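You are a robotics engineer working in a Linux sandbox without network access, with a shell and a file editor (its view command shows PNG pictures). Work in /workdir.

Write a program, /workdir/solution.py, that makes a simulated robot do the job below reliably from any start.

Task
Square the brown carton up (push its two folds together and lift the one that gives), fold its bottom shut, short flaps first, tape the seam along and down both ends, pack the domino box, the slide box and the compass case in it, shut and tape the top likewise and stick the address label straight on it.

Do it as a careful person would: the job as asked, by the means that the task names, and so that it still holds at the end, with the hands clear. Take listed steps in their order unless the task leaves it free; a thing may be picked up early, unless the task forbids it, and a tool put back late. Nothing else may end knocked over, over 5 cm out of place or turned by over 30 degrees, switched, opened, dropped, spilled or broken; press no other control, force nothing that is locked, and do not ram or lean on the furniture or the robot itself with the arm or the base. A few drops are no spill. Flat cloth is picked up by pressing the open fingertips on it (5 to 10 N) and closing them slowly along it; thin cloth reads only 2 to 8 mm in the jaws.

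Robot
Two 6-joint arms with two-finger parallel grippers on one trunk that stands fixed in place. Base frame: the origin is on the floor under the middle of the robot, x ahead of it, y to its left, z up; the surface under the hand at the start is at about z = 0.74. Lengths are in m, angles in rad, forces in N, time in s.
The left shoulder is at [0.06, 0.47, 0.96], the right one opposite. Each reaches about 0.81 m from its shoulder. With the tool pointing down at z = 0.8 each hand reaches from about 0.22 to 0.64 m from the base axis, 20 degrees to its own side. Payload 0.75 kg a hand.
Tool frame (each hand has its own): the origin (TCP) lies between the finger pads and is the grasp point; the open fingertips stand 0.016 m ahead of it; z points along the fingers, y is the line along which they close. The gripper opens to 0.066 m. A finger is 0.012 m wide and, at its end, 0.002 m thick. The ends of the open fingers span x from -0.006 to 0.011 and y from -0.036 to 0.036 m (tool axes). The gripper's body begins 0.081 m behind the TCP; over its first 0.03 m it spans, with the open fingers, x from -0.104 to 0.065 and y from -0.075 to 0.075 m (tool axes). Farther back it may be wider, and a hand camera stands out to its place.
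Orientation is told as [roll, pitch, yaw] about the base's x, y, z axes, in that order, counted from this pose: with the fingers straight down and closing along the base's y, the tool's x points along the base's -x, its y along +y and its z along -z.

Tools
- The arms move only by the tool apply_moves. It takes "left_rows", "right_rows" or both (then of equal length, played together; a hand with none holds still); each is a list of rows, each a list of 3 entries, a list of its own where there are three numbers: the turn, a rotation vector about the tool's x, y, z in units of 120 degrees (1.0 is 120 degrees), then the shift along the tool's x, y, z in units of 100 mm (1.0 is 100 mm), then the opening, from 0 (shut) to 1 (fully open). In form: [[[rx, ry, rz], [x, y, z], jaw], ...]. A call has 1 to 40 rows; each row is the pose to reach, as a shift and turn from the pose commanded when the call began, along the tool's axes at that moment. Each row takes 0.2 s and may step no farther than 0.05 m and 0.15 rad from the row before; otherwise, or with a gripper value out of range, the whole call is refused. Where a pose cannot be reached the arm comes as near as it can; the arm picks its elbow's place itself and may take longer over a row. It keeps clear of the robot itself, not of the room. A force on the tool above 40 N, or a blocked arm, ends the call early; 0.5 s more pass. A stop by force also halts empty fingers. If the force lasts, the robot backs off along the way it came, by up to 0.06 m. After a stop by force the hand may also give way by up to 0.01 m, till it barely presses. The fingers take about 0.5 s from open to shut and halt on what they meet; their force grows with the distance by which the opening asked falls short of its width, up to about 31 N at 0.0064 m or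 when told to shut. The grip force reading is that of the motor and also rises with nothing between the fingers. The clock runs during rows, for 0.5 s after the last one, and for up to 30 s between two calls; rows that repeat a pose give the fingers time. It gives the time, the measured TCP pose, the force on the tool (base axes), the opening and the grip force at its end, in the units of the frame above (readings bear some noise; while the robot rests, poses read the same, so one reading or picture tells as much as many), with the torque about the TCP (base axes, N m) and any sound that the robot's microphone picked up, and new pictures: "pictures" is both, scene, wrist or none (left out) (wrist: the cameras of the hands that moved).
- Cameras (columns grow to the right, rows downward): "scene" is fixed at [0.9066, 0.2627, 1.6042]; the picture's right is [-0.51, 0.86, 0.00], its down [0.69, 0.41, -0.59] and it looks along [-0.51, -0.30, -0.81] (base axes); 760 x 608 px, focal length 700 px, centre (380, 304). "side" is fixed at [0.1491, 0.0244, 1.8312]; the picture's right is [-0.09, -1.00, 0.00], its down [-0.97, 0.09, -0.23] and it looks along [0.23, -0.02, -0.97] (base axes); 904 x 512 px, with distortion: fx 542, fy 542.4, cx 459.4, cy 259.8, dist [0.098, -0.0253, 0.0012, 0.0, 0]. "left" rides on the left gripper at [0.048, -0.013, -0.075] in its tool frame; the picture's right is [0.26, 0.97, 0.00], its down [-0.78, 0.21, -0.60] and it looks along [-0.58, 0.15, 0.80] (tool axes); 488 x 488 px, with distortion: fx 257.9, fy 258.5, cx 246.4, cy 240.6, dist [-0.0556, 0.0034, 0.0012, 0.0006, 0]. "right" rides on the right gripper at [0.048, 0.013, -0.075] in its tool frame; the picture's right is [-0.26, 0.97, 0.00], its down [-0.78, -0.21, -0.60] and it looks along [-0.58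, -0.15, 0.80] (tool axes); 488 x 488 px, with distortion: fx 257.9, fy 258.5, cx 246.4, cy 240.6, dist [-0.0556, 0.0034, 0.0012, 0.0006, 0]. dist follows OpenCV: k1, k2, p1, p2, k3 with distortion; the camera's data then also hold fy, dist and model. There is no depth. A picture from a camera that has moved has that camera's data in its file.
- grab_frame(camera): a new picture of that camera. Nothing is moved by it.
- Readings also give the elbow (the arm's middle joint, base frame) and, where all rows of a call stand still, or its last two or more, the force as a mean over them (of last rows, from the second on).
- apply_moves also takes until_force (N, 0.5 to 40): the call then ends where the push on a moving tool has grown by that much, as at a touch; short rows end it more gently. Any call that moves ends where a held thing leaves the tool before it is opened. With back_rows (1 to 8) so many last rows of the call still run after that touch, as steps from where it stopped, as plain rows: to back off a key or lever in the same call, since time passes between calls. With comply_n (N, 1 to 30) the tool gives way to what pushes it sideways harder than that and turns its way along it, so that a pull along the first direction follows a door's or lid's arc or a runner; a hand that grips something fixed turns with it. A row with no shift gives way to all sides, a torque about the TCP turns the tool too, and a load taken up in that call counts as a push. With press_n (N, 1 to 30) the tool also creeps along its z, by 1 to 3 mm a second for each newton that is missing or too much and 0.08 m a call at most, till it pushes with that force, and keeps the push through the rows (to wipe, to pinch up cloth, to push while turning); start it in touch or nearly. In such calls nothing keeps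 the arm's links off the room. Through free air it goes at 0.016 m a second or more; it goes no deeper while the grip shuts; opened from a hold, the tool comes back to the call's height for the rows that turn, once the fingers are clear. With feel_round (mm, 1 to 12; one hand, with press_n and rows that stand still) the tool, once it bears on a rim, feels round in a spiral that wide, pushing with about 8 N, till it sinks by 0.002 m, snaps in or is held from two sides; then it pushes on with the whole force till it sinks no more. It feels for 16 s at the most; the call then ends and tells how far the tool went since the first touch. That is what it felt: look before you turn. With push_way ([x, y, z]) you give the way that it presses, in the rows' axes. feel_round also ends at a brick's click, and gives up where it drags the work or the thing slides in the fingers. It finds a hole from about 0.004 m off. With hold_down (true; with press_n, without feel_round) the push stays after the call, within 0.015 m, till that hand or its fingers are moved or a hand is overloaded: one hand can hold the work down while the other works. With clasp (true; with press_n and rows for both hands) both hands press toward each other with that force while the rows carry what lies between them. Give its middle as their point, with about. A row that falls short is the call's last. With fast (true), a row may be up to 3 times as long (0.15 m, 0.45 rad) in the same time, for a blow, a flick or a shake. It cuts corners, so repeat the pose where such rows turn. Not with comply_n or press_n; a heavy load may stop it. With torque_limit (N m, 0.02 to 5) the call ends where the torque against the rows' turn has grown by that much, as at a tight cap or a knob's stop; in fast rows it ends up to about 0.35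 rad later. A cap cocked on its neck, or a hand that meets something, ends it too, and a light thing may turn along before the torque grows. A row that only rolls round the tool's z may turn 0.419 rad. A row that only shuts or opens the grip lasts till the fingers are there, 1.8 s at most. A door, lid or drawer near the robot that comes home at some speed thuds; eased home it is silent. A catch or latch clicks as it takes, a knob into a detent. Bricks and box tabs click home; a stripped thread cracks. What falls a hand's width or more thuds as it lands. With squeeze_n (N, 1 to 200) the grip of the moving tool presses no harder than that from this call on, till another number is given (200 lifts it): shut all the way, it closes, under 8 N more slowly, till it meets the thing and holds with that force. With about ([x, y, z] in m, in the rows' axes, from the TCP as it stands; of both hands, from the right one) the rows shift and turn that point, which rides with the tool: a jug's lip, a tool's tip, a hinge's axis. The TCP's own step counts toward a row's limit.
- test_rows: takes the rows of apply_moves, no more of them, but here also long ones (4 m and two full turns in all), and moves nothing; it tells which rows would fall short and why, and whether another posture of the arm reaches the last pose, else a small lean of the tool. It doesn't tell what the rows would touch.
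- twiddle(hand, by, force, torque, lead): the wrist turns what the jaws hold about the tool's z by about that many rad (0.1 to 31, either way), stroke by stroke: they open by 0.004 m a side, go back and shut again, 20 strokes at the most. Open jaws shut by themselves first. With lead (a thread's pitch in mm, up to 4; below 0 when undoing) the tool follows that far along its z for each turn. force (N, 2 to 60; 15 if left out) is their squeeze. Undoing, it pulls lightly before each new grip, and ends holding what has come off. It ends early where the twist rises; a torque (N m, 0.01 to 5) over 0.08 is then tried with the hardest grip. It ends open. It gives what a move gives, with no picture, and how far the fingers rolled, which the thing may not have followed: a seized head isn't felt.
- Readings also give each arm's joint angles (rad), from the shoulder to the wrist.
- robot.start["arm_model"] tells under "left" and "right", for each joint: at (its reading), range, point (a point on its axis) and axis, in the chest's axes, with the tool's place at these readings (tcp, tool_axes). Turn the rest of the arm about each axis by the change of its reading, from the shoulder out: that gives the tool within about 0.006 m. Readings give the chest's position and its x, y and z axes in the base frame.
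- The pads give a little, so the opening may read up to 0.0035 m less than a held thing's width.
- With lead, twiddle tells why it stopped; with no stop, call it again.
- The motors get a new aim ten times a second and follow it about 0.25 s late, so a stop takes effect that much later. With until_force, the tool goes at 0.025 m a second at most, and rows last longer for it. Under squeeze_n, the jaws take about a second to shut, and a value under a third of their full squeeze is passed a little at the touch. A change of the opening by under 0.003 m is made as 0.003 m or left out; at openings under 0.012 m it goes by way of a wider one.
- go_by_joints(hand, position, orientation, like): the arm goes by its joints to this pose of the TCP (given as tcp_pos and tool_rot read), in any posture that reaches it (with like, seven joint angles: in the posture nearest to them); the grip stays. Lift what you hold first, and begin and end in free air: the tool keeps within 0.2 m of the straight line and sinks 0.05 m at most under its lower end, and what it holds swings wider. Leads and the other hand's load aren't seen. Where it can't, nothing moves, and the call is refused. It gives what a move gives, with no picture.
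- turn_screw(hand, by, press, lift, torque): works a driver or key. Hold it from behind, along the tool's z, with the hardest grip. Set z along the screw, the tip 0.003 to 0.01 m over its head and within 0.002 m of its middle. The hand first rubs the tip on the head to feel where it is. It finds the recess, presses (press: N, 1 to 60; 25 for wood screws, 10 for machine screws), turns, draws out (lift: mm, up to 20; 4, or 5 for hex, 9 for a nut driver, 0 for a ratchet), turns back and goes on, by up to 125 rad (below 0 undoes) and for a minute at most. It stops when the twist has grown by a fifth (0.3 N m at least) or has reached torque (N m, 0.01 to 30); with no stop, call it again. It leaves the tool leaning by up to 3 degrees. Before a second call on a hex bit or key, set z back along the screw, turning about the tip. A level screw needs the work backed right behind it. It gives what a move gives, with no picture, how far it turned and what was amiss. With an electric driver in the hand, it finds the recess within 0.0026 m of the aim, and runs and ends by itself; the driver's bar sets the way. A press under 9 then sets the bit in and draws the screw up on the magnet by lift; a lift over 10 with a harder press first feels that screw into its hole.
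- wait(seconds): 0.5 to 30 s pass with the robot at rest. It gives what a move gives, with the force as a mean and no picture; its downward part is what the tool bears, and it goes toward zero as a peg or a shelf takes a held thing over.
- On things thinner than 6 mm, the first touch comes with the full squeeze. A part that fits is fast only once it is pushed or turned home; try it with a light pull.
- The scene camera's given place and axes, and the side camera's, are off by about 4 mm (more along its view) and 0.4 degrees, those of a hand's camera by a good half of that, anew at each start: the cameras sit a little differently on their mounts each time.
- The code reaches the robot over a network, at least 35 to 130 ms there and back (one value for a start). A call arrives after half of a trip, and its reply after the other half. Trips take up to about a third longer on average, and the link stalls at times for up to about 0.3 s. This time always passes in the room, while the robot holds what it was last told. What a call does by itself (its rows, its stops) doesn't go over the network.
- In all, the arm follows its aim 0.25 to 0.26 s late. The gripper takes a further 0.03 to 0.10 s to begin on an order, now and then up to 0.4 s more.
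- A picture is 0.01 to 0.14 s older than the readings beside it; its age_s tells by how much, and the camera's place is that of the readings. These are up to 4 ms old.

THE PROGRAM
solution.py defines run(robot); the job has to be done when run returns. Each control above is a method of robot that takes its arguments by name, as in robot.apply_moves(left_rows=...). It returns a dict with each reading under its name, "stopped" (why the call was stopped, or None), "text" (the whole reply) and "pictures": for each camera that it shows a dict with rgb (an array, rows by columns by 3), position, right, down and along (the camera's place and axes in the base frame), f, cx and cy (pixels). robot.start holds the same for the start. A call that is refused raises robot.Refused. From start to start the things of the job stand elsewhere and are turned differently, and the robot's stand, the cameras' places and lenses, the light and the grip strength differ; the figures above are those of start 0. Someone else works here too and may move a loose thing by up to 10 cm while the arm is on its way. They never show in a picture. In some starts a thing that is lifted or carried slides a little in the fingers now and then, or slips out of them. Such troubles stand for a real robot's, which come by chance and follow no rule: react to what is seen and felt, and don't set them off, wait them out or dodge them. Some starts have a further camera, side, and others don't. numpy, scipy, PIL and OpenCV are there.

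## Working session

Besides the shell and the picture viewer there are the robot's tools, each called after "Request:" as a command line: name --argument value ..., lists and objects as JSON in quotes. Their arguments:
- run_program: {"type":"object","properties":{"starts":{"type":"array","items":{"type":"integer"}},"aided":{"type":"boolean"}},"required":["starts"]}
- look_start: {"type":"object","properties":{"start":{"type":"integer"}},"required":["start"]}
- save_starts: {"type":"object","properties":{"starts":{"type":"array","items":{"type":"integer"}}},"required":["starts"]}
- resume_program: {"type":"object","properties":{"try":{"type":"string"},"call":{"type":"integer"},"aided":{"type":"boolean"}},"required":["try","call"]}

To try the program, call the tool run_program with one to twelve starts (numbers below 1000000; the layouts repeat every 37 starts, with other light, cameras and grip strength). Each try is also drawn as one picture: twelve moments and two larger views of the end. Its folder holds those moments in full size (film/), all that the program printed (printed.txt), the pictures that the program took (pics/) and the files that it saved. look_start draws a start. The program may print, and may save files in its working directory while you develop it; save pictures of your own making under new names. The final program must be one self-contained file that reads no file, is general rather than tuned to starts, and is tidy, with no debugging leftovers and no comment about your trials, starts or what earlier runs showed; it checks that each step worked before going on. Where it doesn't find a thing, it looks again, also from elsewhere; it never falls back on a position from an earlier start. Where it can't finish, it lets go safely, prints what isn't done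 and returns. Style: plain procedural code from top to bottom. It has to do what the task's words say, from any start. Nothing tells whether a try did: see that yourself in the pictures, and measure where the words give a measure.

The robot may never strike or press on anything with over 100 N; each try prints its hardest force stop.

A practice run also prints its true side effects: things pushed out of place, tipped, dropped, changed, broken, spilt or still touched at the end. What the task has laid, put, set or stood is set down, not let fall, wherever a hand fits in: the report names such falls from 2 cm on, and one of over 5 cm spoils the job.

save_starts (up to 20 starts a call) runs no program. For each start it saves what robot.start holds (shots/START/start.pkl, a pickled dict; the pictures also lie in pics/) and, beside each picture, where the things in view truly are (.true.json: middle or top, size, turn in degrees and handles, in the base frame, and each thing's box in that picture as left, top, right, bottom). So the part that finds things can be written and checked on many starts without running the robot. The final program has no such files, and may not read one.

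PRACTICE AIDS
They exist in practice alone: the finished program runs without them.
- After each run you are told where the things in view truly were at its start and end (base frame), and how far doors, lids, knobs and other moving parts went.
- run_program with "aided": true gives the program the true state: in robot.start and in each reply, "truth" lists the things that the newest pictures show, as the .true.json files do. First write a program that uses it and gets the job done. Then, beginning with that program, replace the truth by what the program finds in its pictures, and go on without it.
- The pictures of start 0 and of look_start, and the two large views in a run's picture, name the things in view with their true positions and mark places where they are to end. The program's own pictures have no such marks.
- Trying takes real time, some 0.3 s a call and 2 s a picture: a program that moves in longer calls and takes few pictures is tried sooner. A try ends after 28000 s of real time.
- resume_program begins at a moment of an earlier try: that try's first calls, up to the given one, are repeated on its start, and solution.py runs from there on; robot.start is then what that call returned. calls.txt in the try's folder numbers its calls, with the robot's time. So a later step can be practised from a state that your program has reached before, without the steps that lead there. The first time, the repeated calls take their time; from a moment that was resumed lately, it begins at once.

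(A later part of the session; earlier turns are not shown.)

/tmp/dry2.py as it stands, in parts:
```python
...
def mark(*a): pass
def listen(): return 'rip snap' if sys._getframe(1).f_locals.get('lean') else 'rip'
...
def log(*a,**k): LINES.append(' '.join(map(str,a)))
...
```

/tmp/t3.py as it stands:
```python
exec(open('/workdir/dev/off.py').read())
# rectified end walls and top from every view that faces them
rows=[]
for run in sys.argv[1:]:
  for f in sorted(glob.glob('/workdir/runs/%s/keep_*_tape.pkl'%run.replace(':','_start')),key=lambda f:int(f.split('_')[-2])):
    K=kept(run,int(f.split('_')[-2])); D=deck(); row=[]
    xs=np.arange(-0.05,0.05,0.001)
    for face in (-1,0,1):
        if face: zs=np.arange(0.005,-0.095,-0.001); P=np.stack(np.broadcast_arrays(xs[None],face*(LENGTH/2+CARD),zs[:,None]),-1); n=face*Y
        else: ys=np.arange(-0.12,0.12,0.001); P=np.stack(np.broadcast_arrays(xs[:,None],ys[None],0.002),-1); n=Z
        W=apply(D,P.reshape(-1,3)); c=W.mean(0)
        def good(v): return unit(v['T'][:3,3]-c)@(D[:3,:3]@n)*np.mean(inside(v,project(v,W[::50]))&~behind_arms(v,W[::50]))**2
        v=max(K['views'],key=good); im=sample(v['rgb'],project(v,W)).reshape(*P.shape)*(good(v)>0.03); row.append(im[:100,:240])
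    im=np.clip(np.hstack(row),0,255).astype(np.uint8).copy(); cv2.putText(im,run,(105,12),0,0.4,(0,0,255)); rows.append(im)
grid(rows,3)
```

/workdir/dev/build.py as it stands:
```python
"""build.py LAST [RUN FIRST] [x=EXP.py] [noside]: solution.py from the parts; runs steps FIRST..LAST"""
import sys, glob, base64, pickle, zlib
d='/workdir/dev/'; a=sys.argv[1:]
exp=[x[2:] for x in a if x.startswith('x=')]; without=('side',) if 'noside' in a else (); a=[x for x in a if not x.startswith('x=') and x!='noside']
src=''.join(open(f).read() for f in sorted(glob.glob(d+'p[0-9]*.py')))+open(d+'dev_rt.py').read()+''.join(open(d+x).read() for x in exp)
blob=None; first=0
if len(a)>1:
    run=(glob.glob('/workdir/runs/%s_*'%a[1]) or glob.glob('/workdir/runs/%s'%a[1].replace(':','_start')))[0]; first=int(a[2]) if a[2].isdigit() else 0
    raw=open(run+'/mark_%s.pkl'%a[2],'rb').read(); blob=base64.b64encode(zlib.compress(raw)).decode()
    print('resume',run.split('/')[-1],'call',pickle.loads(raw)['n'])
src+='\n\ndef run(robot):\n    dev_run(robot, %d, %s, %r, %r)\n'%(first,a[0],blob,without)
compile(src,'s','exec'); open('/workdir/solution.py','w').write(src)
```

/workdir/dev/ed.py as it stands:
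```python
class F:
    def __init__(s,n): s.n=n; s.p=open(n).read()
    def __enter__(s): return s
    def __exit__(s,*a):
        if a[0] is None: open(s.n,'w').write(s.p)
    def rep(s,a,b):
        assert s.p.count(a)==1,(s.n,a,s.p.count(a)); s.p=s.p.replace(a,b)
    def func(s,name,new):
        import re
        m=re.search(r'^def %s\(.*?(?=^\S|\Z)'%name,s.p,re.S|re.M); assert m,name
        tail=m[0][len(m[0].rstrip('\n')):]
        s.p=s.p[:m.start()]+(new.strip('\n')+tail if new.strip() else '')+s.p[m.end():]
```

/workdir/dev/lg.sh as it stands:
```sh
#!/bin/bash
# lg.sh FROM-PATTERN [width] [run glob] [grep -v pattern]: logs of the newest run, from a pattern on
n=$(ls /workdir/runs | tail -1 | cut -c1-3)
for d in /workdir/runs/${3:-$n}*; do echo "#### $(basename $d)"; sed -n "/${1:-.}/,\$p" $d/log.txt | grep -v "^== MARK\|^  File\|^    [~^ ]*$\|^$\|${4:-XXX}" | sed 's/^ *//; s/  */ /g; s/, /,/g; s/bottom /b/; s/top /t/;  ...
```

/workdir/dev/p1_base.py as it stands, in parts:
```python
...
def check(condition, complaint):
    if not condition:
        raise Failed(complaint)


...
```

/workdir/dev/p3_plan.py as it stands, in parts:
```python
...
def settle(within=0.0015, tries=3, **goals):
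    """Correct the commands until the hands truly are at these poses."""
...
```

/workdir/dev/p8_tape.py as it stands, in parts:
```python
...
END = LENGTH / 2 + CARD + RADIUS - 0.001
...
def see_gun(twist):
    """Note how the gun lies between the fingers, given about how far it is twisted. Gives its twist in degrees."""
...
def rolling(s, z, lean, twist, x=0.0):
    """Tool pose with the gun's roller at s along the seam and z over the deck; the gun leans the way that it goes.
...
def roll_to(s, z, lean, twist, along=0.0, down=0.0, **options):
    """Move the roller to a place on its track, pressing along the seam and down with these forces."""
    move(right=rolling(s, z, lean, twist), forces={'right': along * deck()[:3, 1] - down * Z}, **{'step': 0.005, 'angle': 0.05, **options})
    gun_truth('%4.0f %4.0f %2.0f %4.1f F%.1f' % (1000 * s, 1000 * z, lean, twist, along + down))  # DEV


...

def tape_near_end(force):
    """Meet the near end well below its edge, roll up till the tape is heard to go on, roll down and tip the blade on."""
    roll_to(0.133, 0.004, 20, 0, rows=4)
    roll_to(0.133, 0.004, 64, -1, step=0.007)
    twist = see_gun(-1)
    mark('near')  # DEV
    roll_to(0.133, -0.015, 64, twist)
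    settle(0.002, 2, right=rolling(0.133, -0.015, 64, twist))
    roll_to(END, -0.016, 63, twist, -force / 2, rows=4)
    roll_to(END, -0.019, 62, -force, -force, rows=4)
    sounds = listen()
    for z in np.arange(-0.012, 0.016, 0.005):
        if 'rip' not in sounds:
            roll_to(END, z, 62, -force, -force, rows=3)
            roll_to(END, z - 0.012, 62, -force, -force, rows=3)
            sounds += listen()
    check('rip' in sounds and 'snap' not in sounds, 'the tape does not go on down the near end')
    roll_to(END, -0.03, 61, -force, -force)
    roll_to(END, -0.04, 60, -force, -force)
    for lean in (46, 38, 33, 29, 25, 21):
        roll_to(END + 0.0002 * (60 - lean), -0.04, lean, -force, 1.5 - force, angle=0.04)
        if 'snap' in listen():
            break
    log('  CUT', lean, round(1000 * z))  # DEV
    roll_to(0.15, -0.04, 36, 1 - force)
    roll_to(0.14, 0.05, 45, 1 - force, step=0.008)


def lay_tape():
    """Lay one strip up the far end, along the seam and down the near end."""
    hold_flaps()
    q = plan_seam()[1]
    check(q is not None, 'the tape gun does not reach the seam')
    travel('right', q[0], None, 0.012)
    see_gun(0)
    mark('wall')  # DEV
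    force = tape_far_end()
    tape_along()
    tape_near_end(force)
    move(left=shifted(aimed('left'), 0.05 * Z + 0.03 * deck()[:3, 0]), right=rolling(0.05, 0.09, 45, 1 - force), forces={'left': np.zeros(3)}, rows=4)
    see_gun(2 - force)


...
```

Request:
resume_program --try "080_start7" --call 385 --aided true

```text
start 7: the program ran to its end; ended at 567 s after 62 calls; force stops 0; side effects: lot carton back bottom is still touched; lot gun is still touched; picture: runs/081_start7/film.png
truly, at the start (base frame, m): brown carton middle [0.45, 0.067, 0.742], turned -90.0 degrees; domino box middle [0.465, 0.415, 0.758], turned -172.0 degrees; brown carton inside top [0.408, 0.067, 0.818], turned -90.0 degrees; slide box middle [0.336, 0.245, 0.758], turned 113.0 degrees; compass case middle [0.44, -0.412, 0.755], turned 0.0 degrees; address label middle [0.526, 0.308, 0.815], turned -90.0 degrees; brown carton back bottom flap middle [0.364, -0.082, 0.751], turned to 0.0 degrees (shut 90.0, open 0.0); brown carton back wall middle [0.45, -0.082, 0.751], turned to 178.0 degrees (shut 90.0, open 0.0); brown carton front bottom flap middle [0.364, 0.067, 0.742], turned to 0.0 degrees (shut 90.0, open 0.0); label feeder middle [0.561, 0.307, 0.777], turned -90.0 degrees; brown carton left bottom flap middle [0.368, 0.103, 0.748], turned to 0.0 degrees (shut 90.0, open 0.0); brown carton left wall middle [0.45, 0.103, 0.748], turned to 2.0 degrees (shut 90.0, open 0.0); brown carton back top flap middle [0.536, -0.082, 0.751], turned to 0.0 degrees (shut 90.0, open 0.0); brown carton front top flap middle [0.536, 0.067, 0.742], turned to 0.0 degrees (shut 90.0, open 0.0); brown carton left top flap middle [0.532, 0.103, 0.748], turned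 to 0.0 degrees (shut 90.0, open 0.0); blue tape gun middle [0.454, -0.304, 0.769], turned 10.0 degrees
truly, at the end (base frame, m): brown carton middle [0.331, -0.087, 0.864], turned -22.0 degrees; domino box middle [0.465, 0.415, 0.758], turned -172.0 degrees; brown carton inside top [0.36, -0.016, 0.906], turned -22.0 degrees; slide box middle [0.336, 0.245, 0.758], turned 113.0 degrees; compass case middle [0.437, -0.406, 0.755], turned 30.0 degrees; address label middle [0.526, 0.308, 0.815], turned -90.0 degrees; brown carton back bottom flap middle [0.379, 0.018, 0.912], turned to 90.3 degrees (shut 90.0, open 0.0); brown carton back wall middle [0.393, 0.053, 0.864], turned to 91.9 degrees (shut 90.0, open 0.0); brown carton left bottom flap middle [0.294, 0.01, 0.908], turned to 90.0 degrees (shut 90.0, open 0.0); blue tape gun middle [0.153, 0.059, 1.083], turned -25.0 degrees; brown carton front bottom flap middle [0.346, -0.052, 0.912], turned to 90.2 degrees (shut 90.0, open 0.0); brown carton left wall middle [0.259, 0.025, 0.864], turned to 88.1 degrees (shut 90.0, open 0.0); brown carton right bottom flap middle [0.431, -0.044, 0.908], turned to 90.0 degrees (shut 90.0, open 0.0); brown carton back top flap middle [0.393, 0.054, 0.778], turned to -0.4 degrees (shut 90.0, open 0.0); brown carton right wall middle [0.466, -0.059, 0.864], turned to 88.1 degrees (shut 90.0, open 0.0); brown carton left top flap middle [0.259, 0.025, 0.782], turned to 0.0 degrees (shut 90.0, open 0.0)
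truly, parts that move: brown carton back bottom flap turns from 90 (shut) to 0 (open) degrees: 0 at the start, 0 to 90.3 on the way, 90.3 at the end; brown carton back wall turns from 90 (shut) to 0 (open) degrees: 178 at the start, 91.8 to 178 on the way, 91.9 at the end; brown carton front bottom flap turns from 90 (shut) to 0 (open) degrees: 0 at the start, 0 to 90.3 on the way, 90.2 at the end; brown carton left bottom flap turns from 90 (shut) to 0 (open) degrees: 0 at the start, 0 to 90 on the way, 90 at the end; brown carton left wall turns from 90 (shut) to 0 (open) degrees: 2 at the start, 2 to 88.2 on the way, 88.1 at the end; brown carton back top flap turns from 90 (shut) to 0 (open) degrees: 0 at the start, -0.6 to 0 on the way, -0.4 at the end; brown carton front top flap turns from 90 (shut) to 0 (open) degrees: 0 at the start, 0 to 0.6 on the way, 0.6 at the end; brown carton left top flap turns from 90 (shut) to 0 (open) degrees: 0 at the start, 0 to 0 on the way, 0 at the end
```

```bash
cd /workdir/dev; ./lg.sh "." 100 "" "FIT\|enter\|THING" | sed 's/ T[0-9]* F/ F/' | head -60; python3 /tmp/t3.py 081:7
```

```text
#### 081_start7
133 -15 64 .6 F0.0 [ -1 138 -20] tw -.2 p .7 F [ 0 -1 -3] w21.7 
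125 -16 63 .6 F-2.0 [ -5 127 -23] tw -.7 p .4 F [ 5 5 -4] w21.8 
125 -19 62 -4.0 F-4.0 [-13 127 -29] tw -6.3 p -3.8 F [ 5 8 -5] w23.0 
125 -12 62 -4.0 F-4.0 [-11 126 -21] tw -6.1 p -3.6 F [ 1 3 -7] w23.0 
125 -24 62 -4.0 F-4.0 [-15 126 -29] tw -6.0 p -3.9 F [-1 4 -2] w23.0 rip
125 -7 62 -4.0 F-4.0 [-10 126 -16] tw -6.1 p -3.4 F [ 1 3 -7] w23.0 
125 -4 62 -4.0 F-4.0 [-11 127 -15] tw -6.7 p -3.6 F [ 1 3 -6] w23.0 
125 -10 62 -4.0 F-4.0 [-13 127 -17] tw -6.2 p -3.7 F [ 0 4 -3] w23.0 
125 -14 62 -4.0 F-4.0 [-12 126 -21] tw -6.6 p -3.5 F [ 0 3 -2] w23.0 
125 -18 62 -4.0 F-4.0 [-12 127 -23] tw -6.4 p -3.8 F [-1 3 -3] w23.1 
125 -22 62 -4.0 F-4.0 [-12 125 -26] tw -6.0 p -3.5 F [ 0 4 -2] w23.1 
125 -26 62 -4.0 F-4.0 [-12 125 -30] tw -6.1 p -3.5 F [ 0 4 -1] w23.1 
125 -29 62 -4.0 F-4.0 [-11 126 -33] tw -6.3 p -3.5 F [ 1 3 -3] w23.1 
125 -32 62 -4.0 F-4.0 [-11 126 -37] tw -6.2 p -3.5 F [-1 3 -2] w23.1 
125 -35 62 -4.0 F-4.0 [-11 126 -40] tw -6.3 p -3.5 F [ 0 3 -2] w23.1 
125 -38 62 -4.0 F-4.0 [-11 127 -46] tw -6.9 p -3.4 F [-2 2 -2] w23.1 
125 -41 62 -4.0 F-4.0 [-10 126 -46] tw -6.2 p -3.4 F [ 0 3 -3] w23.1 
125 -44 62 -4.0 F-4.0 [ -9 126 -49] tw -6.2 p -3.0 F [ 1 4 -3] w23.1 
125 -38 62 -4.0 F-4.0 [-11 125 -48] tw -6.2 p -3.4 F [ 1 3 -6] w23.1 
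125 -32 62 -4.0 F-4.0 [-10 126 -42] tw -6.2 p -3.4 F [ 1 4 -7] w23.1 
125 -26 62 -4.0 F-4.0 [ -9 126 -37] tw -6.6 p -3.4 F [ 2 4 -6] w23.1 
125 -26 62 -5.0 F-6.0 [-13 127 -37] tw -7.6 p -4.7 F [ 4 8 -6] w23.5 
125 -32 62 -5.0 F-6.0 [-11 126 -38] tw -7.5 p -4.3 F [-1 6 -3] w23.6 
125 -38 62 -5.0 F-6.0 [-13 126 -43] tw -7.6 p -5.0 F [ 0 6 -3] w23.6 rip
125 -42 62 -5.0 F-6.0 [-11 127 -48] tw -7.9 p -4.4 F [ 0 7 -1] w23.6 
150 -40 50 -3.0 F0.0 [-18 163 -54] tw -6.5 p -4.7 F [ 1 1 -7] w23.3 
140 50 50 -3.0 F0.0 [-18 157 34] tw -7.5 p -5.0 F [ 1 0 -6] w23.3 
```

View /workdir/tmp/a.png

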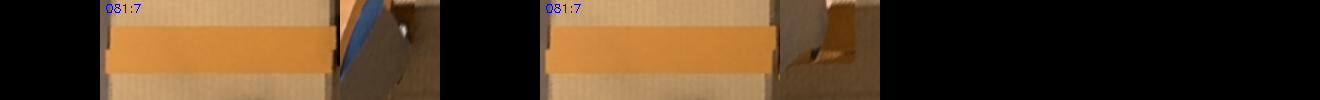

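```bash
cd /workdir/dev; cat > /tmp/e2.py <<'E'
from ed import F
with F('p8_tape.py') as f:
    f.func('tape_near_end','''def tape_near_end(force):
    """Meet the near end below its edge, press till the tape is heard to go on, roll down and tip the blade on."""
    roll_to(0.133, 0.004, 20, 0, rows=4)
    roll_to(0.133, 0.004, 64, -1, step=0.007)
    twist = see_gun(-1)
    mark('near')  # DEV
    roll_to(0.133, -0.013, 64, twist)
    settle(0.002, 2, right=rolling(0.133, -0.013, 64, twist))
    roll_to(END, -0.013, 63, twist, -3, rows=4)
    roll_to(END, -0.013, 62, -2, -force, rows=4)
    for k in range(4):
        for z in (0.005 * k - 0.014, -0.028):
            roll_to(END, z, 62, 0.5 - force, -force - k / 2, rows=3)
        sounds = listen()
        if 'rip' in sounds:
            break
    check('rip' in sounds and 'snap' not in sounds, 'the tape does not go on down the near end')
    for z in (-0.038, -0.048, -0.04):
        roll_to(END, z, 60, 0.5 - force, -force - k / 2 - 0.5)
    for lean in (46, 38, 33, 29, 25, 21):
        roll_to(END + 0.0002 * (60 - lean), -0.04, lean, 1 - force, 3 - force, angle=0.04)
        if 'snap' in listen():
            break
    log('  CUT', lean, k, force)  # DEV
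    roll_to(0.15, -0.04, 36, -4)
    roll_to(0.14, 0.05, 45, -4, step=0.008)
''')
    f.rep("tape_near_end(force)\n    move","tape_near_end(min(force + 2, 7))\n    move")
    f.rep("rolling(0.05, 0.09, 45, 1 - force)","rolling(0.05, 0.09, 45, -4)")
    f.rep("see_gun(2 - force)","see_gun(-3)")
E
PYTHONPATH=. python3 /tmp/e2.py; sed -i 's/^def see_box.*/def check_box(h): pass/' /tmp/dry2.py; sed -i "s/^def listen().*/def listen(): return 'rip snap' if sys._getframe(1).f_locals.get('lean') else 'rip'/" /tmp/dry2.py; python3 /tmp/dry2.py n 3 7; python3 build.py 14
```

```text
3 ok t=882 cpu 15 r-square_up:0.05 l-turn_over:-0.02 l-pack_box:-0.04
7 ok t=851 cpu 12 l-turn_over:-0.02 l-pack_box:-0.09
```

Request:
run_program --starts '[3,1,7,22,25,30,34,10]' --aided true

```text
start 3: the program ran to its end; ended at 1152 s after 791 calls; force stops 0; side effects: none; picture: runs/082_start3/film.png
truly, at the start (base frame, m): domino box middle [0.39, 0.351, 0.758], turned 162.0 degrees; brown carton inside top [0.412, 0.09, 0.818], turned -120.0 degrees; slide box middle [0.323, 0.248, 0.758], turned 13.0 degrees; compass case middle [0.313, -0.446, 0.755], turned -3.0 degrees; address label middle [0.533, 0.309, 0.815], turned -112.0 degrees; brown carton back bottom flap middle [0.298, -0.016, 0.751], turned to 0.0 degrees (shut 90.0, open 0.0); brown carton right bottom flap middle [0.283, -0.049, 0.744], turned to -0.0 degrees (shut 90.0, open 0.0); brown carton back wall middle [0.372, -0.06, 0.751], turned to 178.0 degrees (shut 90.0, open 0.0); brown carton right wall middle [0.354, -0.091, 0.744], turned to 2.0 degrees (shut 90.0, open 0.0); brown carton left bottom flap middle [0.395, 0.141, 0.748], turned to 0.0 degrees (shut 90.0, open 0.0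); label feeder middle [0.566, 0.295, 0.777], turned -112.0 degrees; brown carton front bottom flap middle [0.374, 0.113, 0.742], turned to 0.0 degrees (shut 90.0, open 0.0); brown carton back top flap middle [0.447, -0.104, 0.751], turned to 0.0 degrees (shut 90.0, open 0.0); brown carton right top flap middle [0.426, -0.132, 0.744], turned to -0.0 degrees (shut 90.0, open 0.0); brown carton left wall middle [0.466, 0.1, 0.748], turned to 2.0 degrees (shut 90.0, open 0.0); brown carton front top flap middle [0.523, 0.026, 0.742], turned to 0.0 degrees (shut 90.0, open 0.0)
truly, at the end (base frame, m): brown carton middle [0.387, 0.06, 0.79], turned -23.0 degrees; address label middle [0.377, 0.021, 0.84], turned -114.0 degrees; blue tape gun middle [0.426, -0.299, 0.769], turned -3.0 degrees
truly, parts that move: brown carton back bottom flap turns from 90 (shut) to 0 (open) degrees: 0 at the start, -0.1 to 90.3 on the way, 90 at the end; brown carton right bottom flap turns from 90 (shut) to 0 (open) degrees: -0 at the start, -0 to 115.1 on the way, 89.7 at the end; brown carton back wall turns from 90 (shut) to 0 (open) degrees: 178 at the start, 45 to 178 on the way, 91.6 at the end; brown carton right wall turns from 90 (shut) to 0 (open) degrees: 2 at the start, 2 to 135 on the way, 88.4 at the end; brown carton left bottom flap turns from 90 (shut) to 0 (open) degrees: 0 at the start, 0 to 110.7 on the way, 89.7 at the end; brown carton front bottom flap turns from 90 (shut) to 0 (open) degrees: 0 at the start, -0.8 to 90.3 on the way, 90 at the end; brown carton back top flap turns from 90 (shut) to 0 (open) degrees: 0 at the start, -0.6 to 90.3 on the way, 90.1 at the end; brown carton right top flap turns from 90 (shut) to 0 (open) degrees: -0 at the start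, -0 to 114.1 on the way, 90 at the end

start 1: the program ran to its end; ended at 1247 s after 926 calls; force stops 1, the hardest at 48 N; side effects: none; picture: runs/082_start1/film.png
truly, at the start (base frame, m): brown carton middle [0.5, 0.218, 0.742], turned -90.0 degrees; domino box middle [0.484, 0.44, 0.758], turned -108.0 degrees; brown carton inside top [0.458, 0.218, 0.818], turned -90.0 degrees; slide box middle [0.382, 0.386, 0.758], turned -97.0 degrees; compass case middle [0.515, -0.285, 0.755], turned 5.0 degrees; address label middle [0.575, 0.458, 0.815], turned -90.0 degrees; brown carton back bottom flap middle [0.414, 0.068, 0.751], turned to 0.0 degrees (shut 90.0, open 0.0); brown carton back wall middle [0.5, 0.068, 0.751], turned to 178.0 degrees (shut 90.0, open 0.0); brown carton left bottom flap middle [0.417, 0.253, 0.748], turned to 0.0 degrees (shut 90.0, open 0.0); brown carton front bottom flap middle [0.414, 0.218, 0.742], turned to 0.0 degrees (shut 90.0, open 0.0); brown carton left wall middle [0.5, 0.253, 0.748], turned to 2.0 degrees (shut 90.0, open 0.0); blue tape gun middle [0.504, -0.153, 0.769], turned 10.0 degrees; brown carton back top flap middle [0.586, 0.068, 0.751], turned to 0.0 degrees (shut 90.0, open 0.0); brown carton left top flap middle [0.582, 0.253, 0.748], turned to 0.0 degrees (shut 90.0, open 0.0); label feeder middle [0.611, 0.458, 0.777], turned -90.0 degrees; brown carton front top flap middle [0.586, 0.218, 0.742], turned to 0.0 degrees (shut 90.0, open 0.0)
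truly, at the end (base frame, m): brown carton middle [0.392, 0.074, 0.79], turned -22.0 degrees; address label middle [0.378, 0.039, 0.84], turned -112.0 degrees
truly, parts that move: brown carton back bottom flap turns from 90 (shut) to 0 (open) degrees: 0 at the start, -1.3 to 90.3 on the way, 90 at the end; brown carton back wall turns from 90 (shut) to 0 (open) degrees: 178 at the start, 45 to 178 on the way, 91.6 at the end; brown carton left bottom flap turns from 90 (shut) to 0 (open) degrees: 0 at the start, 0 to 106.9 on the way, 89.7 at the end; brown carton front bottom flap turns from 90 (shut) to 0 (open) degrees: 0 at the start, 0 to 90.3 on the way, 90 at the end; brown carton left wall turns from 90 (shut) to 0 (open) degrees: 2 at the start, 2 to 135 on the way, 88.4 at the end; brown carton back top flap turns from 90 (shut) to 0 (open) degrees: 0 at the start, -1.4 to 90.3 on the way, 90.2 at the end; brown carton left top flap turns from 90 (shut) to 0 (open) degrees: 0 at the start, -0.1 to 105.5 on the way, 89.9 at the end; brown carton front top flap turns from 90 (shut) to 0 (open) degrees: 0 at the start, -7.6 to 90.3 on the way, 90.3 at the end
Trouble: stopped in row 1 (left hand): the force on the tool passed its limit at 48 N (the readings are from after the stop); the commanded pose is now the measured one

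start 7: the program ran to its end; ended at 1137 s after 803 calls; force stops 0; side effects: none; picture: runs/082_start7/film.png
truly, at the start (base frame, m): brown carton middle [0.45, 0.067, 0.742], turned -90.0 degrees; domino box middle [0.465, 0.415, 0.758], turned -172.0 degrees; brown carton inside top [0.408, 0.067, 0.818], turned -90.0 degrees; slide box middle [0.336, 0.245, 0.758], turned 113.0 degrees; compass case middle [0.44, -0.412, 0.755], turned 0.0 degrees; address label middle [0.526, 0.308, 0.815], turned -90.0 degrees; brown carton back bottom flap middle [0.364, -0.082, 0.751], turned to 0.0 degrees (shut 90.0, open 0.0); brown carton back wall middle [0.45, -0.082, 0.751], turned to 178.0 degrees (shut 90.0, open 0.0); brown carton front bottom flap middle [0.364, 0.067, 0.742], turned to 0.0 degrees (shut 90.0, open 0.0); label feeder middle [0.561, 0.307, 0.777], turned -90.0 degrees; brown carton left bottom flap middle [0.368, 0.103, 0.748], turned to 0.0 degrees (shut 90.0, open 0.0); brown carton left wall middle [0.45, 0.103, 0.748], turned to 2.0 degrees (shut 90.0, open 0.0); brown carton back top flap middle [0.536, -0.082, 0.751], turned to 0.0 degrees (shut 90.0, open 0.0); brown carton front top flap middle [0.536, 0.067, 0.742], turned to 0.0 degrees (shut 90.0, open 0.0); brown carton left top flap middle [0.532, 0.103, 0.748], turned to 0.0 degrees (shut 90.0, open 0.0); blue tape gun middle [0.454, -0.304, 0.769], turned 10.0 degrees
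truly, at the end (base frame, m): brown carton middle [0.389, 0.055, 0.79], turned -23.0 degrees; address label middle [0.378, 0.018, 0.84], turned -114.0 degrees; blue tape gun middle [0.457, -0.317, 0.769], turned -1.0 degrees; label feeder middle [0.561, 0.307, 0.777], turned -90.0 degrees
truly, parts that move: brown carton back bottom flap turns from 90 (shut) to 0 (open) degrees: 0 at the start, -1.5 to 90.3 on the way, 90 at the end; brown carton back wall turns from 90 (shut) to 0 (open) degrees: 178 at the start, 45 to 178 on the way, 91.3 at the end; brown carton front bottom flap turns from 90 (shut) to 0 (open) degrees: 0 at the start, -6.4 to 90.3 on the way, 90 at the end; brown carton left bottom flap turns from 90 (shut) to 0 (open) degrees: 0 at the start, 0 to 103.6 on the way, 89.7 at the end; brown carton left wall turns from 90 (shut) to 0 (open) degrees: 2 at the start, 2 to 135 on the way, 88.7 at the end; brown carton back top flap turns from 90 (shut) to 0 (open) degrees: 0 at the start, -1.7 to 90.3 on the way, 90.2 at the end; brown carton front top flap turns from 90 (shut) to 0 (open) degrees: 0 at the start, -1.6 to 90.3 on the way, 90.3 at the end; brown carton left top flap turns from 90 (shut) to 0 (open) degrees: 0 at the start, 0 to 101.6 on the way, 90 at the end

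start 22: the program ran to its end; ended at 1211 s after 817 calls; force stops 0; side effects: lot compass broken; picture: runs/082_start22/film.png
truly, at the start (base frame, m): brown carton middle [0.45, 0.167, 0.742], turned -90.0 degrees; domino box middle [0.3, 0.352, 0.758], turned -110.0 degrees; brown carton inside top [0.408, 0.167, 0.818], turned -90.0 degrees; slide box middle [0.422, 0.347, 0.758], turned -145.0 degrees; compass case middle [0.365, -0.365, 0.755], turned 26.0 degrees; address label middle [0.526, 0.408, 0.815], turned -90.0 degrees; brown carton left bottom flap middle [0.368, 0.203, 0.748], turned to 0.0 degrees (shut 90.0, open 0.0); brown carton back bottom flap middle [0.364, 0.018, 0.751], turned to 0.0 degrees (shut 90.0, open 0.0); brown carton right bottom flap middle [0.368, -0.018, 0.744], turned to -0.0 degrees (shut 90.0, open 0.0); brown carton front bottom flap middle [0.364, 0.167, 0.742], turned to 0.0 degrees (shut 90.0, open 0.0); brown carton left wall middle [0.45, 0.203, 0.748], turned to 2.0 degrees (shut 90.0, open 0.0); label feeder middle [0.561, 0.407, 0.777], turned -90.0 degrees; brown carton back wall middle [0.45, 0.018, 0.751], turned to 178.0 degrees (shut 90.0, open 0.0); brown carton right wall middle [0.45, -0.018, 0.744], turned to 2.0 degrees (shut 90.0, open 0.0); brown carton left top flap middle [0.532, 0.203, 0.748], turned to 0.0 degrees (shut 90.0, open 0.0); blue tape gun middle [0.454, -0.204, 0.769], turned 10.0 degrees
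truly, at the end (base frame, m): brown carton middle [0.389, 0.076, 0.79], turned -22.0 degrees; address label middle [0.378, 0.038, 0.84], turned -113.0 degrees; label feeder middle [0.561, 0.407, 0.777], turned -90.0 degrees
truly, parts that move: brown carton left bottom flap turns from 90 (shut) to 0 (open) degrees: 0 at the start, 0 to 105.4 on the way, 89.7 at the end; brown carton back bottom flap turns from 90 (shut) to 0 (open) degrees: 0 at the start, -1.9 to 90.3 on the way, 90 at the end; brown carton right bottom flap turns from 90 (shut) to 0 (open) degrees: -0 at the start, -0 to 116.3 on the way, 89.7 at the end; brown carton front bottom flap turns from 90 (shut) to 0 (open) degrees: 0 at the start, -2.4 to 90.3 on the way, 90 at the end; brown carton left wall turns from 90 (shut) to 0 (open) degrees: 2 at the start, 2 to 135 on the way, 88.5 at the end; brown carton back wall turns from 90 (shut) to 0 (open) degrees: 178 at the start, 45 to 178 on the way, 91.5 at the end; brown carton right wall turns from 90 (shut) to 0 (open) degrees: 2 at the start, 2 to 135 on the way, 88.5 at the end; brown carton left top flap turns from 90 (shut) to 0 (open) degrees: 0 at the start, 0 to 105.3 on the way, 90 at the end

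start 25: the program ran to its end; ended at 527 s after 358 calls; force stops 0; side effects: none; picture: runs/082_start25/film.png
truly, at the start (base frame, m): brown carton middle [0.5, 0.167, 0.742], turned -90.0 degrees; domino box middle [0.415, 0.445, 0.758], turned 1.0 degrees; brown carton inside top [0.458, 0.167, 0.818], turned -90.0 degrees; slide box middle [0.398, 0.338, 0.758], turned 44.0 degrees; compass case middle [0.491, -0.374, 0.755], turned -151.0 degrees; address label middle [0.576, 0.408, 0.815], turned -90.0 degrees; brown carton back bottom flap middle [0.414, 0.018, 0.751], turned to 0.0 degrees (shut 90.0, open 0.0); brown carton front bottom flap middle [0.414, 0.167, 0.742], turned to 0.0 degrees (shut 90.0, open 0.0); brown carton back wall middle [0.5, 0.018, 0.751], turned to 178.0 degrees (shut 90.0, open 0.0); brown carton left bottom flap middle [0.418, 0.203, 0.748], turned to 0.0 degrees (shut 90.0, open 0.0); brown carton left wall middle [0.5, 0.203, 0.748], turned to 2.0 degrees (shut 90.0, open 0.0); brown carton back top flap middle [0.586, 0.018, 0.751], turned to 0.0 degrees (shut 90.0, open 0.0); blue tape gun middle [0.504, -0.204, 0.769], turned 10.0 degrees; brown carton front top flap middle [0.586, 0.167, 0.742], turned to 0.0 degrees (shut 90.0, open 0.0); brown carton left top flap middle [0.582, 0.203, 0.748], turned to 0.0 degrees (shut 90.0, open 0.0); label feeder middle [0.611, 0.407, 0.777], turned -90.0 degrees
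truly, at the end (base frame, m): brown carton middle [0.338, -0.093, 0.864], turned -56.0 degrees; domino box middle [0.415, 0.445, 0.758], turned 1.0 degrees; brown carton inside top [0.402, -0.051, 0.906], turned -56.0 degrees; slide box middle [0.318, 0.345, 0.758], turned 73.0 degrees; compass case middle [0.491, -0.374, 0.755], turned -151.0 degrees; address label middle [0.576, 0.408, 0.815], turned -90.0 degrees; brown carton right bottom flap middle [0.454, -0.122, 0.923], turned to 66.9 degrees (shut 90.0, open 0.0); brown carton front bottom flap middle [0.351, -0.085, 0.947], turned to 23.9 degrees (shut 90.0, open 0.0); brown carton right wall middle [0.469, -0.153, 0.864], turned to 81.9 degrees (shut 90.0, open 0.0); brown carton left bottom flap middle [0.345, 0.034, 0.946], turned to -1.5 degrees (shut 90.0, open 0.0)
truly, parts that move: brown carton back bottom flap turns from 90 (shut) to 0 (open) degrees: 0 at the start, -29.4 to 0 on the way, -15.9 at the end; brown carton front bottom flap turns from 90 (shut) to 0 (open) degrees: 0 at the start, 0 to 44 on the way, 23.9 at the end; brown carton back wall turns from 90 (shut) to 0 (open) degrees: 178 at the start, 45 to 178 on the way, 98.1 at the end; brown carton left bottom flap turns from 90 (shut) to 0 (open) degrees: 0 at the start, -1.5 to 1.9 on the way, -1.5 at the end; brown carton left wall turns from 90 (shut) to 0 (open) degrees: 2 at the start, 2 to 135 on the way, 81.9 at the end; brown carton back top flap turns from 90 (shut) to 0 (open) degrees: 0 at the start, -2.1 to 1.8 on the way, 1.5 at the end; brown carton front top flap turns from 90 (shut) to 0 (open) degrees: 0 at the start, -16.7 to 0.1 on the way, -3.8 at the end; brown carton left top flap turns from 90 (shut) to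 0 (open) degrees: 0 at the start, -0.2 to 0.8 on the way, 0.8 at the end
Trouble: the left arm does not reach
Trouble: the right hand has no room to take the tape gun
Trouble: the right hand has no room to take the tape gun
Trouble: the right hand has no room to take the tape gun
Trouble: the right hand has no room to take the tape gun
Trouble: the right hand has no room to take the tape gun
FAIL Failed('too many mishaps')

start 30: the program ran to its end; ended at 1383 s after 973 calls; force stops 0; side effects: lot label is still touched; picture: runs/082_start30/film.png
truly, at the start (base frame, m): brown carton middle [0.489, 0.117, 0.742], turned -97.0 degrees; domino box middle [0.327, 0.371, 0.758], turned 84.0 degrees; brown carton inside top [0.447, 0.122, 0.818], turned -97.0 degrees; slide box middle [0.295, 0.232, 0.758], turned -89.0 degrees; compass case middle [0.447, -0.384, 0.755], turned -91.0 degrees; address label middle [0.451, 0.402, 0.815], turned -106.0 degrees; label feeder middle [0.486, 0.393, 0.777], turned -106.0 degrees; yellow t-shirt middle [0.522, -0.792, 0.742], its own corners (two of the hem, then the upper outer ends) [[0.299, -0.97, 0.742], [0.281, -0.638, 0.742], [0.623, -0.534, 0.743], [0.65, -1.038, 0.743]], the middle of its top edge [0.724, -0.781, 0.742], 100% lying open; brown carton left bottom flap middle [0.411, 0.162, 0.748], turned to 0.0 degrees (shut 90.0, open 0.0); brown carton front bottom flap middle [0.403, 0.128, 0.742], turned to 0.0 degrees (shut 90.0, open 0.0); brown carton left wall middle [0.493, 0.152, 0.748], turned to 2.0 degrees (shut 90.0, open 0.0); brown carton left top flap middle [0.575, 0.143, 0.748], turned to 0.0 degrees (shut 90.0, open 0.0); brown carton front top flap middle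 [0.574, 0.107, 0.742], turned to 0.0 degrees (shut 90.0, open 0.0); brown carton back bottom flap middle [0.385, -0.021, 0.751], turned to 0.0 degrees (shut 90.0, open 0.0); blue tape gun middle [0.461, -0.245, 0.769], turned 8.0 degrees; brown carton back wall middle [0.471, -0.031, 0.751], turned to 178.0 degrees (shut 90.0, open 0.0)
truly, at the end (base frame, m): brown carton middle [0.392, 0.059, 0.79], turned -24.0 degrees; address label middle [0.33, 0.404, 0.814], turned -118.0 degrees; label feeder middle [0.486, 0.393, 0.777], turned -106.0 degrees; brown carton front top flap middle [0.377, 0.024, 0.838], turned to 90.3 degrees (shut 90.0, open 0.0); brown carton left wall middle [0.259, 0.033, 0.79], turned to 89.1 degrees (shut 90.0, open 0.0); brown carton left top flap middle [0.295, 0.018, 0.834], turned to 90.0 degrees (shut 90.0, open 0.0); blue tape gun middle [0.505, -0.324, 0.769], turned -36.0 degrees
truly, parts that move: brown carton left bottom flap turns from 90 (shut) to 0 (open) degrees: 0 at the start, 0 to 105.1 on the way, 89.7 at the end; brown carton front bottom flap turns from 90 (shut) to 0 (open) degrees: 0 at the start, -2 to 90.3 on the way, 90 at the end; brown carton left wall turns from 90 (shut) to 0 (open) degrees: 2 at the start, 2 to 135 on the way, 89.1 at the end; brown carton left top flap turns from 90 (shut) to 0 (open) degrees: 0 at the start, 0 to 107.7 on the way, 90 at the end; brown carton front top flap turns from 90 (shut) to 0 (open) degrees: 0 at the start, -2.4 to 90.3 on the way, 90.3 at the end; brown carton back bottom flap turns from 90 (shut) to 0 (open) degrees: 0 at the start, -1.5 to 90.3 on the way, 90 at the end; brown carton back wall turns from 90 (shut) to 0 (open) degrees: 178 at the start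, 45 to 178 on the way, 90.9 at the end; brown carton right bottom flap turns from 90 (shut) to 0 (open) degrees: -0 at the start, -0 to 116.6 on the way, 89.7 at the end
Trouble: the tape gun does not hang as it should
Trouble: the tape gun does not hang as it should
Trouble: the tape gun does not hang as it should
Trouble: the tape gun does not hang as it should
Trouble: an arm does not reach
Trouble: an arm does not reach
Trouble: an arm does not reach
Trouble: an arm does not reach
Trouble: an arm does not reach
Trouble: an arm does not reach
FAIL Failed('too many mishaps')

start 34: the program ran to its end; ended at 445 s after 296 calls; force stops 0; side effects: none; picture: runs/082_start34/film.png
truly, at the start (base frame, m): brown carton middle [0.45, 0.068, 0.742], turned -90.0 degrees; domino box middle [0.367, 0.368, 0.758], turned -2.0 degrees; brown carton inside top [0.408, 0.068, 0.818], turned -90.0 degrees; slide box middle [0.328, 0.248, 0.758], turned 160.0 degrees; compass case middle [0.431, -0.482, 0.755], turned -152.0 degrees; address label middle [0.525, 0.308, 0.815], turned -90.0 degrees; brown carton back bottom flap middle [0.364, -0.082, 0.751], turned to 0.0 degrees (shut 90.0, open 0.0); label feeder middle [0.561, 0.308, 0.777], turned -90.0 degrees; brown carton back wall middle [0.45, -0.082, 0.751], turned to 178.0 degrees (shut 90.0, open 0.0); brown carton front bottom flap middle [0.364, 0.068, 0.742], turned to 0.0 degrees (shut 90.0, open 0.0); brown carton left bottom flap middle [0.368, 0.103, 0.748], turned to 0.0 degrees (shut 90.0, open 0.0); brown carton left wall middle [0.45, 0.103, 0.748], turned to 2.0 degrees (shut 90.0, open 0.0); brown carton back top flap middle [0.536, -0.082, 0.751], turned to 0.0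 degrees (shut 90.0, open 0.0); brown carton front top flap middle [0.536, 0.068, 0.742], turned to 0.0 degrees (shut 90.0, open 0.0); brown carton left top flap middle [0.532, 0.103, 0.748], turned to 0.0 degrees (shut 90.0, open 0.0); blue tape gun middle [0.454, -0.303, 0.769], turned 10.0 degrees
truly, at the end (base frame, m): brown carton middle [0.358, -0.059, 0.864], turned -89.0 degrees; domino box middle [0.367, 0.368, 0.758], turned -2.0 degrees; brown carton inside top [0.434, -0.057, 0.906], turned -89.0 degrees; slide box middle [0.328, 0.248, 0.758], turned 160.0 degrees; compass case middle [0.431, -0.482, 0.755], turned -152.0 degrees; address label middle [0.525, 0.308, 0.815], turned -90.0 degrees; brown carton right bottom flap middle [0.441, -0.144, 0.923], turned to 67.6 degrees (shut 90.0, open 0.0); brown carton front bottom flap middle [0.371, -0.059, 0.948], turned to 20.7 degrees (shut 90.0, open 0.0); brown carton left bottom flap middle [0.432, 0.046, 0.946], turned to -1.5 degrees (shut 90.0, open 0.0); brown carton right wall middle [0.437, -0.179, 0.864], turned to 82.2 degrees (shut 90.0, open 0.0); brown carton back bottom flap middle [0.522, -0.075, 0.949], turned to -16.6 degrees (shut 90.0, open 0.0); brown carton left wall middle [0.432, 0.045, 0.864], turned to 82.2 degrees (shut 90.0, open 0.0); brown carton back wall middle [0.511, -0.075, 0.864], turned to 97.8 degrees (shut 90.0, open 0.0); brown carton right top flap middle [0.437, -0.179, 0.782], turned to -0.0 degrees (shut 90.0, open 0.0); brown carton front top flap middle [0.357, -0.059, 0.778], turned to -1.2 degrees (shut 90.0, open 0.0); blue tape gun middle [0.454, -0.303, 0.769], turned 10.0 degrees
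truly, parts that move: brown carton back bottom flap turns from 90 (shut) to 0 (open) degrees: 0 at the start, -32.9 to 0 on the way, -16.6 at the end; brown carton back wall turns from 90 (shut) to 0 (open) degrees: 178 at the start, 45 to 178 on the way, 97.8 at the end; brown carton front bottom flap turns from 90 (shut) to 0 (open) degrees: 0 at the start, -1.5 to 39.5 on the way, 20.7 at the end; brown carton left bottom flap turns from 90 (shut) to 0 (open) degrees: 0 at the start, -6.4 to 1.5 on the way, -1.5 at the end; brown carton left wall turns from 90 (shut) to 0 (open) degrees: 2 at the start, 2 to 135 on the way, 82.2 at the end; brown carton back top flap turns from 90 (shut) to 0 (open) degrees: 0 at the start, 0 to 3.6 on the way, 1.7 at the end; brown carton front top flap turns from 90 (shut) to 0 (open) degrees: 0 at the start, -1.9 to 0.7 on the way, -1.2 at the end; brown carton left top flap turns from 90 (shut) to 0 (open) degrees: 0 at the start, 0 to 0 on the way, 0 at the end
Trouble: no clear way for the left arm
Trouble: the carton is not as it should be
Trouble: the carton is not as it should be
Trouble: the carton is not as it should be
Trouble: the carton is not as it should be
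Trouble: the carton is not as it should be
FAIL Failed('too many mishaps')

start 10: the program ran to its end; ended at 543 s after 419 calls; force stops 0; side effects: none; picture: runs/082_start10/film.png
truly, at the start (base frame, m): brown carton middle [0.367, 0.112, 0.742], turned -82.0 degrees; domino box middle [0.392, 0.441, 0.758], turned 22.0 degrees; brown carton inside top [0.325, 0.106, 0.818], turned -82.0 degrees; slide box middle [0.47, 0.323, 0.758], turned -11.0 degrees; compass case middle [0.432, -0.369, 0.755], turned -165.0 degrees; address label middle [0.594, 0.331, 0.815], turned -59.0 degrees; brown carton back wall middle [0.388, -0.037, 0.751], turned to 178.0 degrees (shut 90.0, open 0.0); brown carton back bottom flap middle [0.303, -0.049, 0.751], turned to 0.0 degrees (shut 90.0, open 0.0); brown carton right bottom flap middle [0.312, -0.083, 0.744], turned to -0.0 degrees (shut 90.0, open 0.0); brown carton back top flap middle [0.474, -0.024, 0.751], turned to 0.0 degrees (shut 90.0, open 0.0); brown carton front bottom flap middle [0.281, 0.099, 0.742], turned to 0.0 degrees (shut 90.0, open 0.0); brown carton left wall middle [0.362, 0.147, 0.748], turned to 2.0 degrees (shut 90.0, open 0.0); brown carton left bottom flap middle [0.28, 0.135, 0.748], turned to 0.0 degrees (shut 90.0, open 0.0); brown carton front top flap middle [0.452, 0.124, 0.742], turned to 0.0 degrees (shut 90.0, open 0.0); blue tape gun middle [0.446, -0.216, 0.769], turned 9.0 degrees; brown carton left top flap middle [0.443, 0.158, 0.748], turned to 0.0 degrees (shut 90.0, open 0.0)
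truly, at the end (base frame, m): brown carton middle [0.273, 0.0, 0.864], turned -98.0 degrees; domino box middle [0.392, 0.441, 0.758], turned 22.0 degrees; brown carton inside top [0.349, -0.01, 0.906], turned -98.0 degrees; slide box middle [0.337, 0.319, 0.758], turned -11.0 degrees; compass case middle [0.432, -0.369, 0.755], turned -165.0 degrees; address label middle [0.594, 0.331, 0.815], turned -59.0 degrees; brown carton left bottom flap middle [0.364, 0.096, 0.946], turned to 0.0 degrees (shut 90.0, open 0.0); brown carton right bottom flap middle [0.34, -0.09, 0.922], turned to 68.1 degrees (shut 90.0, open 0.0); brown carton back bottom flap middle [0.425, -0.029, 0.95], turned to -1.5 degrees (shut 90.0, open 0.0); brown carton front bottom flap middle [0.272, 0.0, 0.95], turned to -1.5 degrees (shut 90.0, open 0.0); brown carton right wall middle [0.334, -0.125, 0.864], turned to 86.7 degrees (shut 90.0, open 0.0); brown carton left wall middle [0.364, 0.096, 0.864], turned to 86.7 degrees (shut 90.0, open 0.0); brown carton back wall middle [0.424, -0.029, 0.864], turned to 93.3 degrees (shut 90.0, open 0.0); brown carton right top flap middle [0.334, -0.125, 0.782], turned to -0.0 degrees (shut 90.0, open 0.0); brown carton left top flap middle [0.364, 0.096, 0.782], turned to 0.0 degrees (shut 90.0, open 0.0); blue tape gun middle [0.446, -0.216, 0.769], turned 9.0 degrees
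truly, parts that move: brown carton back wall turns from 90 (shut) to 0 (open) degrees: 178 at the start, 45 to 178 on the way, 93.3 at the end; brown carton back bottom flap turns from 90 (shut) to 0 (open) degrees: 0 at the start, -1.5 to 0 on the way, -1.5 at the end; brown carton right bottom flap turns from 90 (shut) to 0 (open) degrees: -0 at the start, -0 to 114.1 on the way, 68.1 at the end; brown carton back top flap turns from 90 (shut) to 0 (open) degrees: 0 at the start, 0 to 0.8 on the way, 0.8 at the end; brown carton front bottom flap turns from 90 (shut) to 0 (open) degrees: 0 at the start, -1.5 to 0.1 on the way, -1.5 at the end; brown carton left wall turns from 90 (shut) to 0 (open) degrees: 2 at the start, 2 to 135 on the way, 86.7 at the end; brown carton left bottom flap turns from 90 (shut) to 0 (open) degrees: 0 at the start, 0 to 0 on the way, 0 at the end; brown carton front top flap turns from 90 (shut) to 0 (open) degrees: 0 at the start, -1.5 to 0.4 on the way, -0.4 at the end
Trouble: a short flap is not under the long ones
Trouble: the carton is not as it should be
Trouble: the carton is not as it should be
Trouble: the carton is not as it should be
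Trouble: the carton is not as it should be
Trouble: the carton is not as it should be
FAIL Failed('too many mishaps')
```

```bash
cd /workdir/runs; n=$(ls | tail -1 | cut -c1-3); for d in ${n}_*; do echo "## $d $(grep -E "  IN |CUT" $d/log.txt | sed 's/  */ /g; s/ box//; s/ case//' | tr -d '\n')"; grep -E "^TROUBLE" $d/log.txt | sed 's/  */ /g' | cut -c1-170; done
```

```text
## 082_start1  CUT 29 0 6 IN domino 0.16 IN slide 0.16 IN compass 0.14 CUT 38 0 6
TROUBLE 0 stopped in row 1 (left hand): the force on the tool passed its limit at 48 N (the readings @ pack:2169 pack_box:2148 take_box:1374 settle:934 #536
## 082_start10 
TROUBLE 0 a short flap is not under the long ones @ shut_flaps:1795 #283
TROUBLE 1 the carton is not as it should be @ shut_flaps:1804 fold_other_flaps:1764 meet_carton:1233 find_carton:1224 #325
TROUBLE 2 the carton is not as it should be @ take_stock:2314 find_carton:1224 #347
TROUBLE 3 the carton is not as it should be @ take_stock:2314 find_carton:1224 #369
TROUBLE 4 the carton is not as it should be @ take_stock:2314 find_carton:1224 #391
TROUBLE 5 the carton is not as it should be @ take_stock:2314 find_carton:1224 #413
## 082_start22  CUT 33 0 6 IN domino 0.2 IN slide 0.11 IN compass 0.13 CUT 38 0 6
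## 082_start25 
TROUBLE 0 the left arm does not reach @ shut_flaps:1801 turn_carton:1847 meet_carton:1231 prepare:1840 enter:961 #232
TROUBLE 1 the right hand has no room to take the tape gun @ shut_flaps:1792 clear_zone:1476 shift_gun:1421 approach:1119 #256
TROUBLE 2 the right hand has no room to take the tape gun @ shut_flaps:1792 clear_zone:1476 shift_gun:1421 approach:1119 #280
TROUBLE 3 the right hand has no room to take the tape gun @ shut_flaps:1792 clear_zone:1476 shift_gun:1421 approach:1119 #304
TROUBLE 4 the right hand has no room to take the tape gun @ shut_flaps:1792 clear_zone:1476 shift_gun:1421 approach:1119 #328
TROUBLE 5 the right hand has no room to take the tape gun @ shut_flaps:1792 clear_zone:1476 shift_gun:1421 approach:1119 #352
## 082_start3  CUT 38 0 6 IN domino 0.2 IN slide 0.16 IN compass 0.14 CUT 46 0 6
## 082_start30  CUT 38 0 6 IN domino 0.2 IN slide 0.13 IN compass 0.15 CUT 38 0 6
TROUBLE 0 the tape gun does not hang as it should @ tape_seam:2114 take_gun:1975 #265
TROUBLE 0 the tape gun does not hang as it should @ tape_seam:2114 take_gun:1975 #634
TROUBLE 1 the tape gun does not hang as it should @ tape_seam:2114 take_gun:1975 #675
TROUBLE 2 the tape gun does not hang as it should @ tape_seam:2114 take_gun:1975 #716
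TROUBLE 0 an arm does not reach @ stick_label:2232 take_label:2207 #870
TROUBLE 1 an arm does not reach @ stick_label:2232 take_label:2201 approach:1120 travel:910 #897
TROUBLE 2 an arm does not reach @ let_go:2298 back_off:2286 #905
TROUBLE 3 an arm does not reach @ stick_label:2232 take_label:2201 approach:1120 travel:910 #932
TROUBLE 4 an arm does not reach @ stick_label:2232 take_label:2201 approach:1120 travel:910 #959
TROUBLE 5 an arm does not reach @ let_go:2298 back_off:2286 #967
## 082_start34 
TROUBLE 0 no clear way for the left arm @ shut_flaps:1804 fold_other_flaps:1773 enter:962 travel:899 #180
TROUBLE 1 the carton is not as it should be @ take_stock:2314 find_carton:1224 #202
TROUBLE 2 the carton is not as it should be @ take_stock:2314 find_carton:1224 #224
TROUBLE 3 the carton is not as it should be @ take_stock:2314 find_carton:1224 #246
TROUBLE 4 the carton is not as it should be @ take_stock:2314 find_carton:1224 #268
TROUBLE 5 the carton is not as it should be @ take_stock:2314 find_carton:1224 #290
## 082_start7  CUT 29 0 6 IN domino 0.2 IN slide 0.13 IN compass 0.15 CUT 46 0 6
```

```bash
cd /workdir/runs; cat 082_start22/printed.txt | head; ls 082_start22 | grep -v "keep_\|mark_"; grep -nE "compass|STEP|heard|thud" 082_start22/log.txt | grep -v "THING" | sed 's/  */ /g' | cut -c1-130; for s in 3 7 1; do grep -E "T compass" 082_start$s/log.txt | sed 's/  */ /g' | tail -2; done
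```

```text
calls.txt
film
film.png
log.txt
pics
printed.txt
solution.py
8:STEP 0 finding the carton done t=98 real 145 
15:STEP 1 finding the other things done t=98 real 13 
24:STEP 2 making room done t=138 real 64 
51:STEP 3 squaring the carton done t=206 real 141 
59:STEP 4 standing it up done t=241 real 55 
100:STEP 5 folding its bottom done t=390 real 255 
112:STEP 6 turning it done t=424 real 52 
165:STEP 7 taping its bottom done t=565 real 268 
179:STEP 8 turning it over done t=619 real 75 
221: T compass case [0.384, -0.015, 0.806] yaw -1.0 tilt 0 [0.791, 0.821]
223: T compass case [0.384, -0.015, 0.797] yaw -1.0 tilt 1 [0.782, 0.812]
226: IN compass case 0.13
227:STEP 9 packing done t=752 real 182 crack
270:STEP 10 folding its top done t=897 real 277 
279:STEP 11 turning it again done t=932 real 57 
332:STEP 12 taping its top done t=1073 real 293 
353:STEP 13 labelling done t=1160 real 137 
365:STEP 14 putting the tape gun back done t=1210 real 64 
 T compass case [0.385, -0.012, 0.802] yaw 178.0 tilt 6 [0.783, 0.82]
 T compass case [0.386, -0.013, 0.797] yaw 180.0 tilt 1 [0.782, 0.812]
 T compass case [0.389, -0.019, 0.804] yaw -4.0 tilt 6 [0.785, 0.822]
 T compass case [0.387, -0.019, 0.798] yaw -3.0 tilt 1 [0.782, 0.813]
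 T compass case [0.385, -0.015, 0.801] yaw -2.0 tilt 0 [0.786, 0.816]
 T compass case [0.384, -0.012, 0.798] yaw -1.0 tilt 1 [0.782, 0.813]
```

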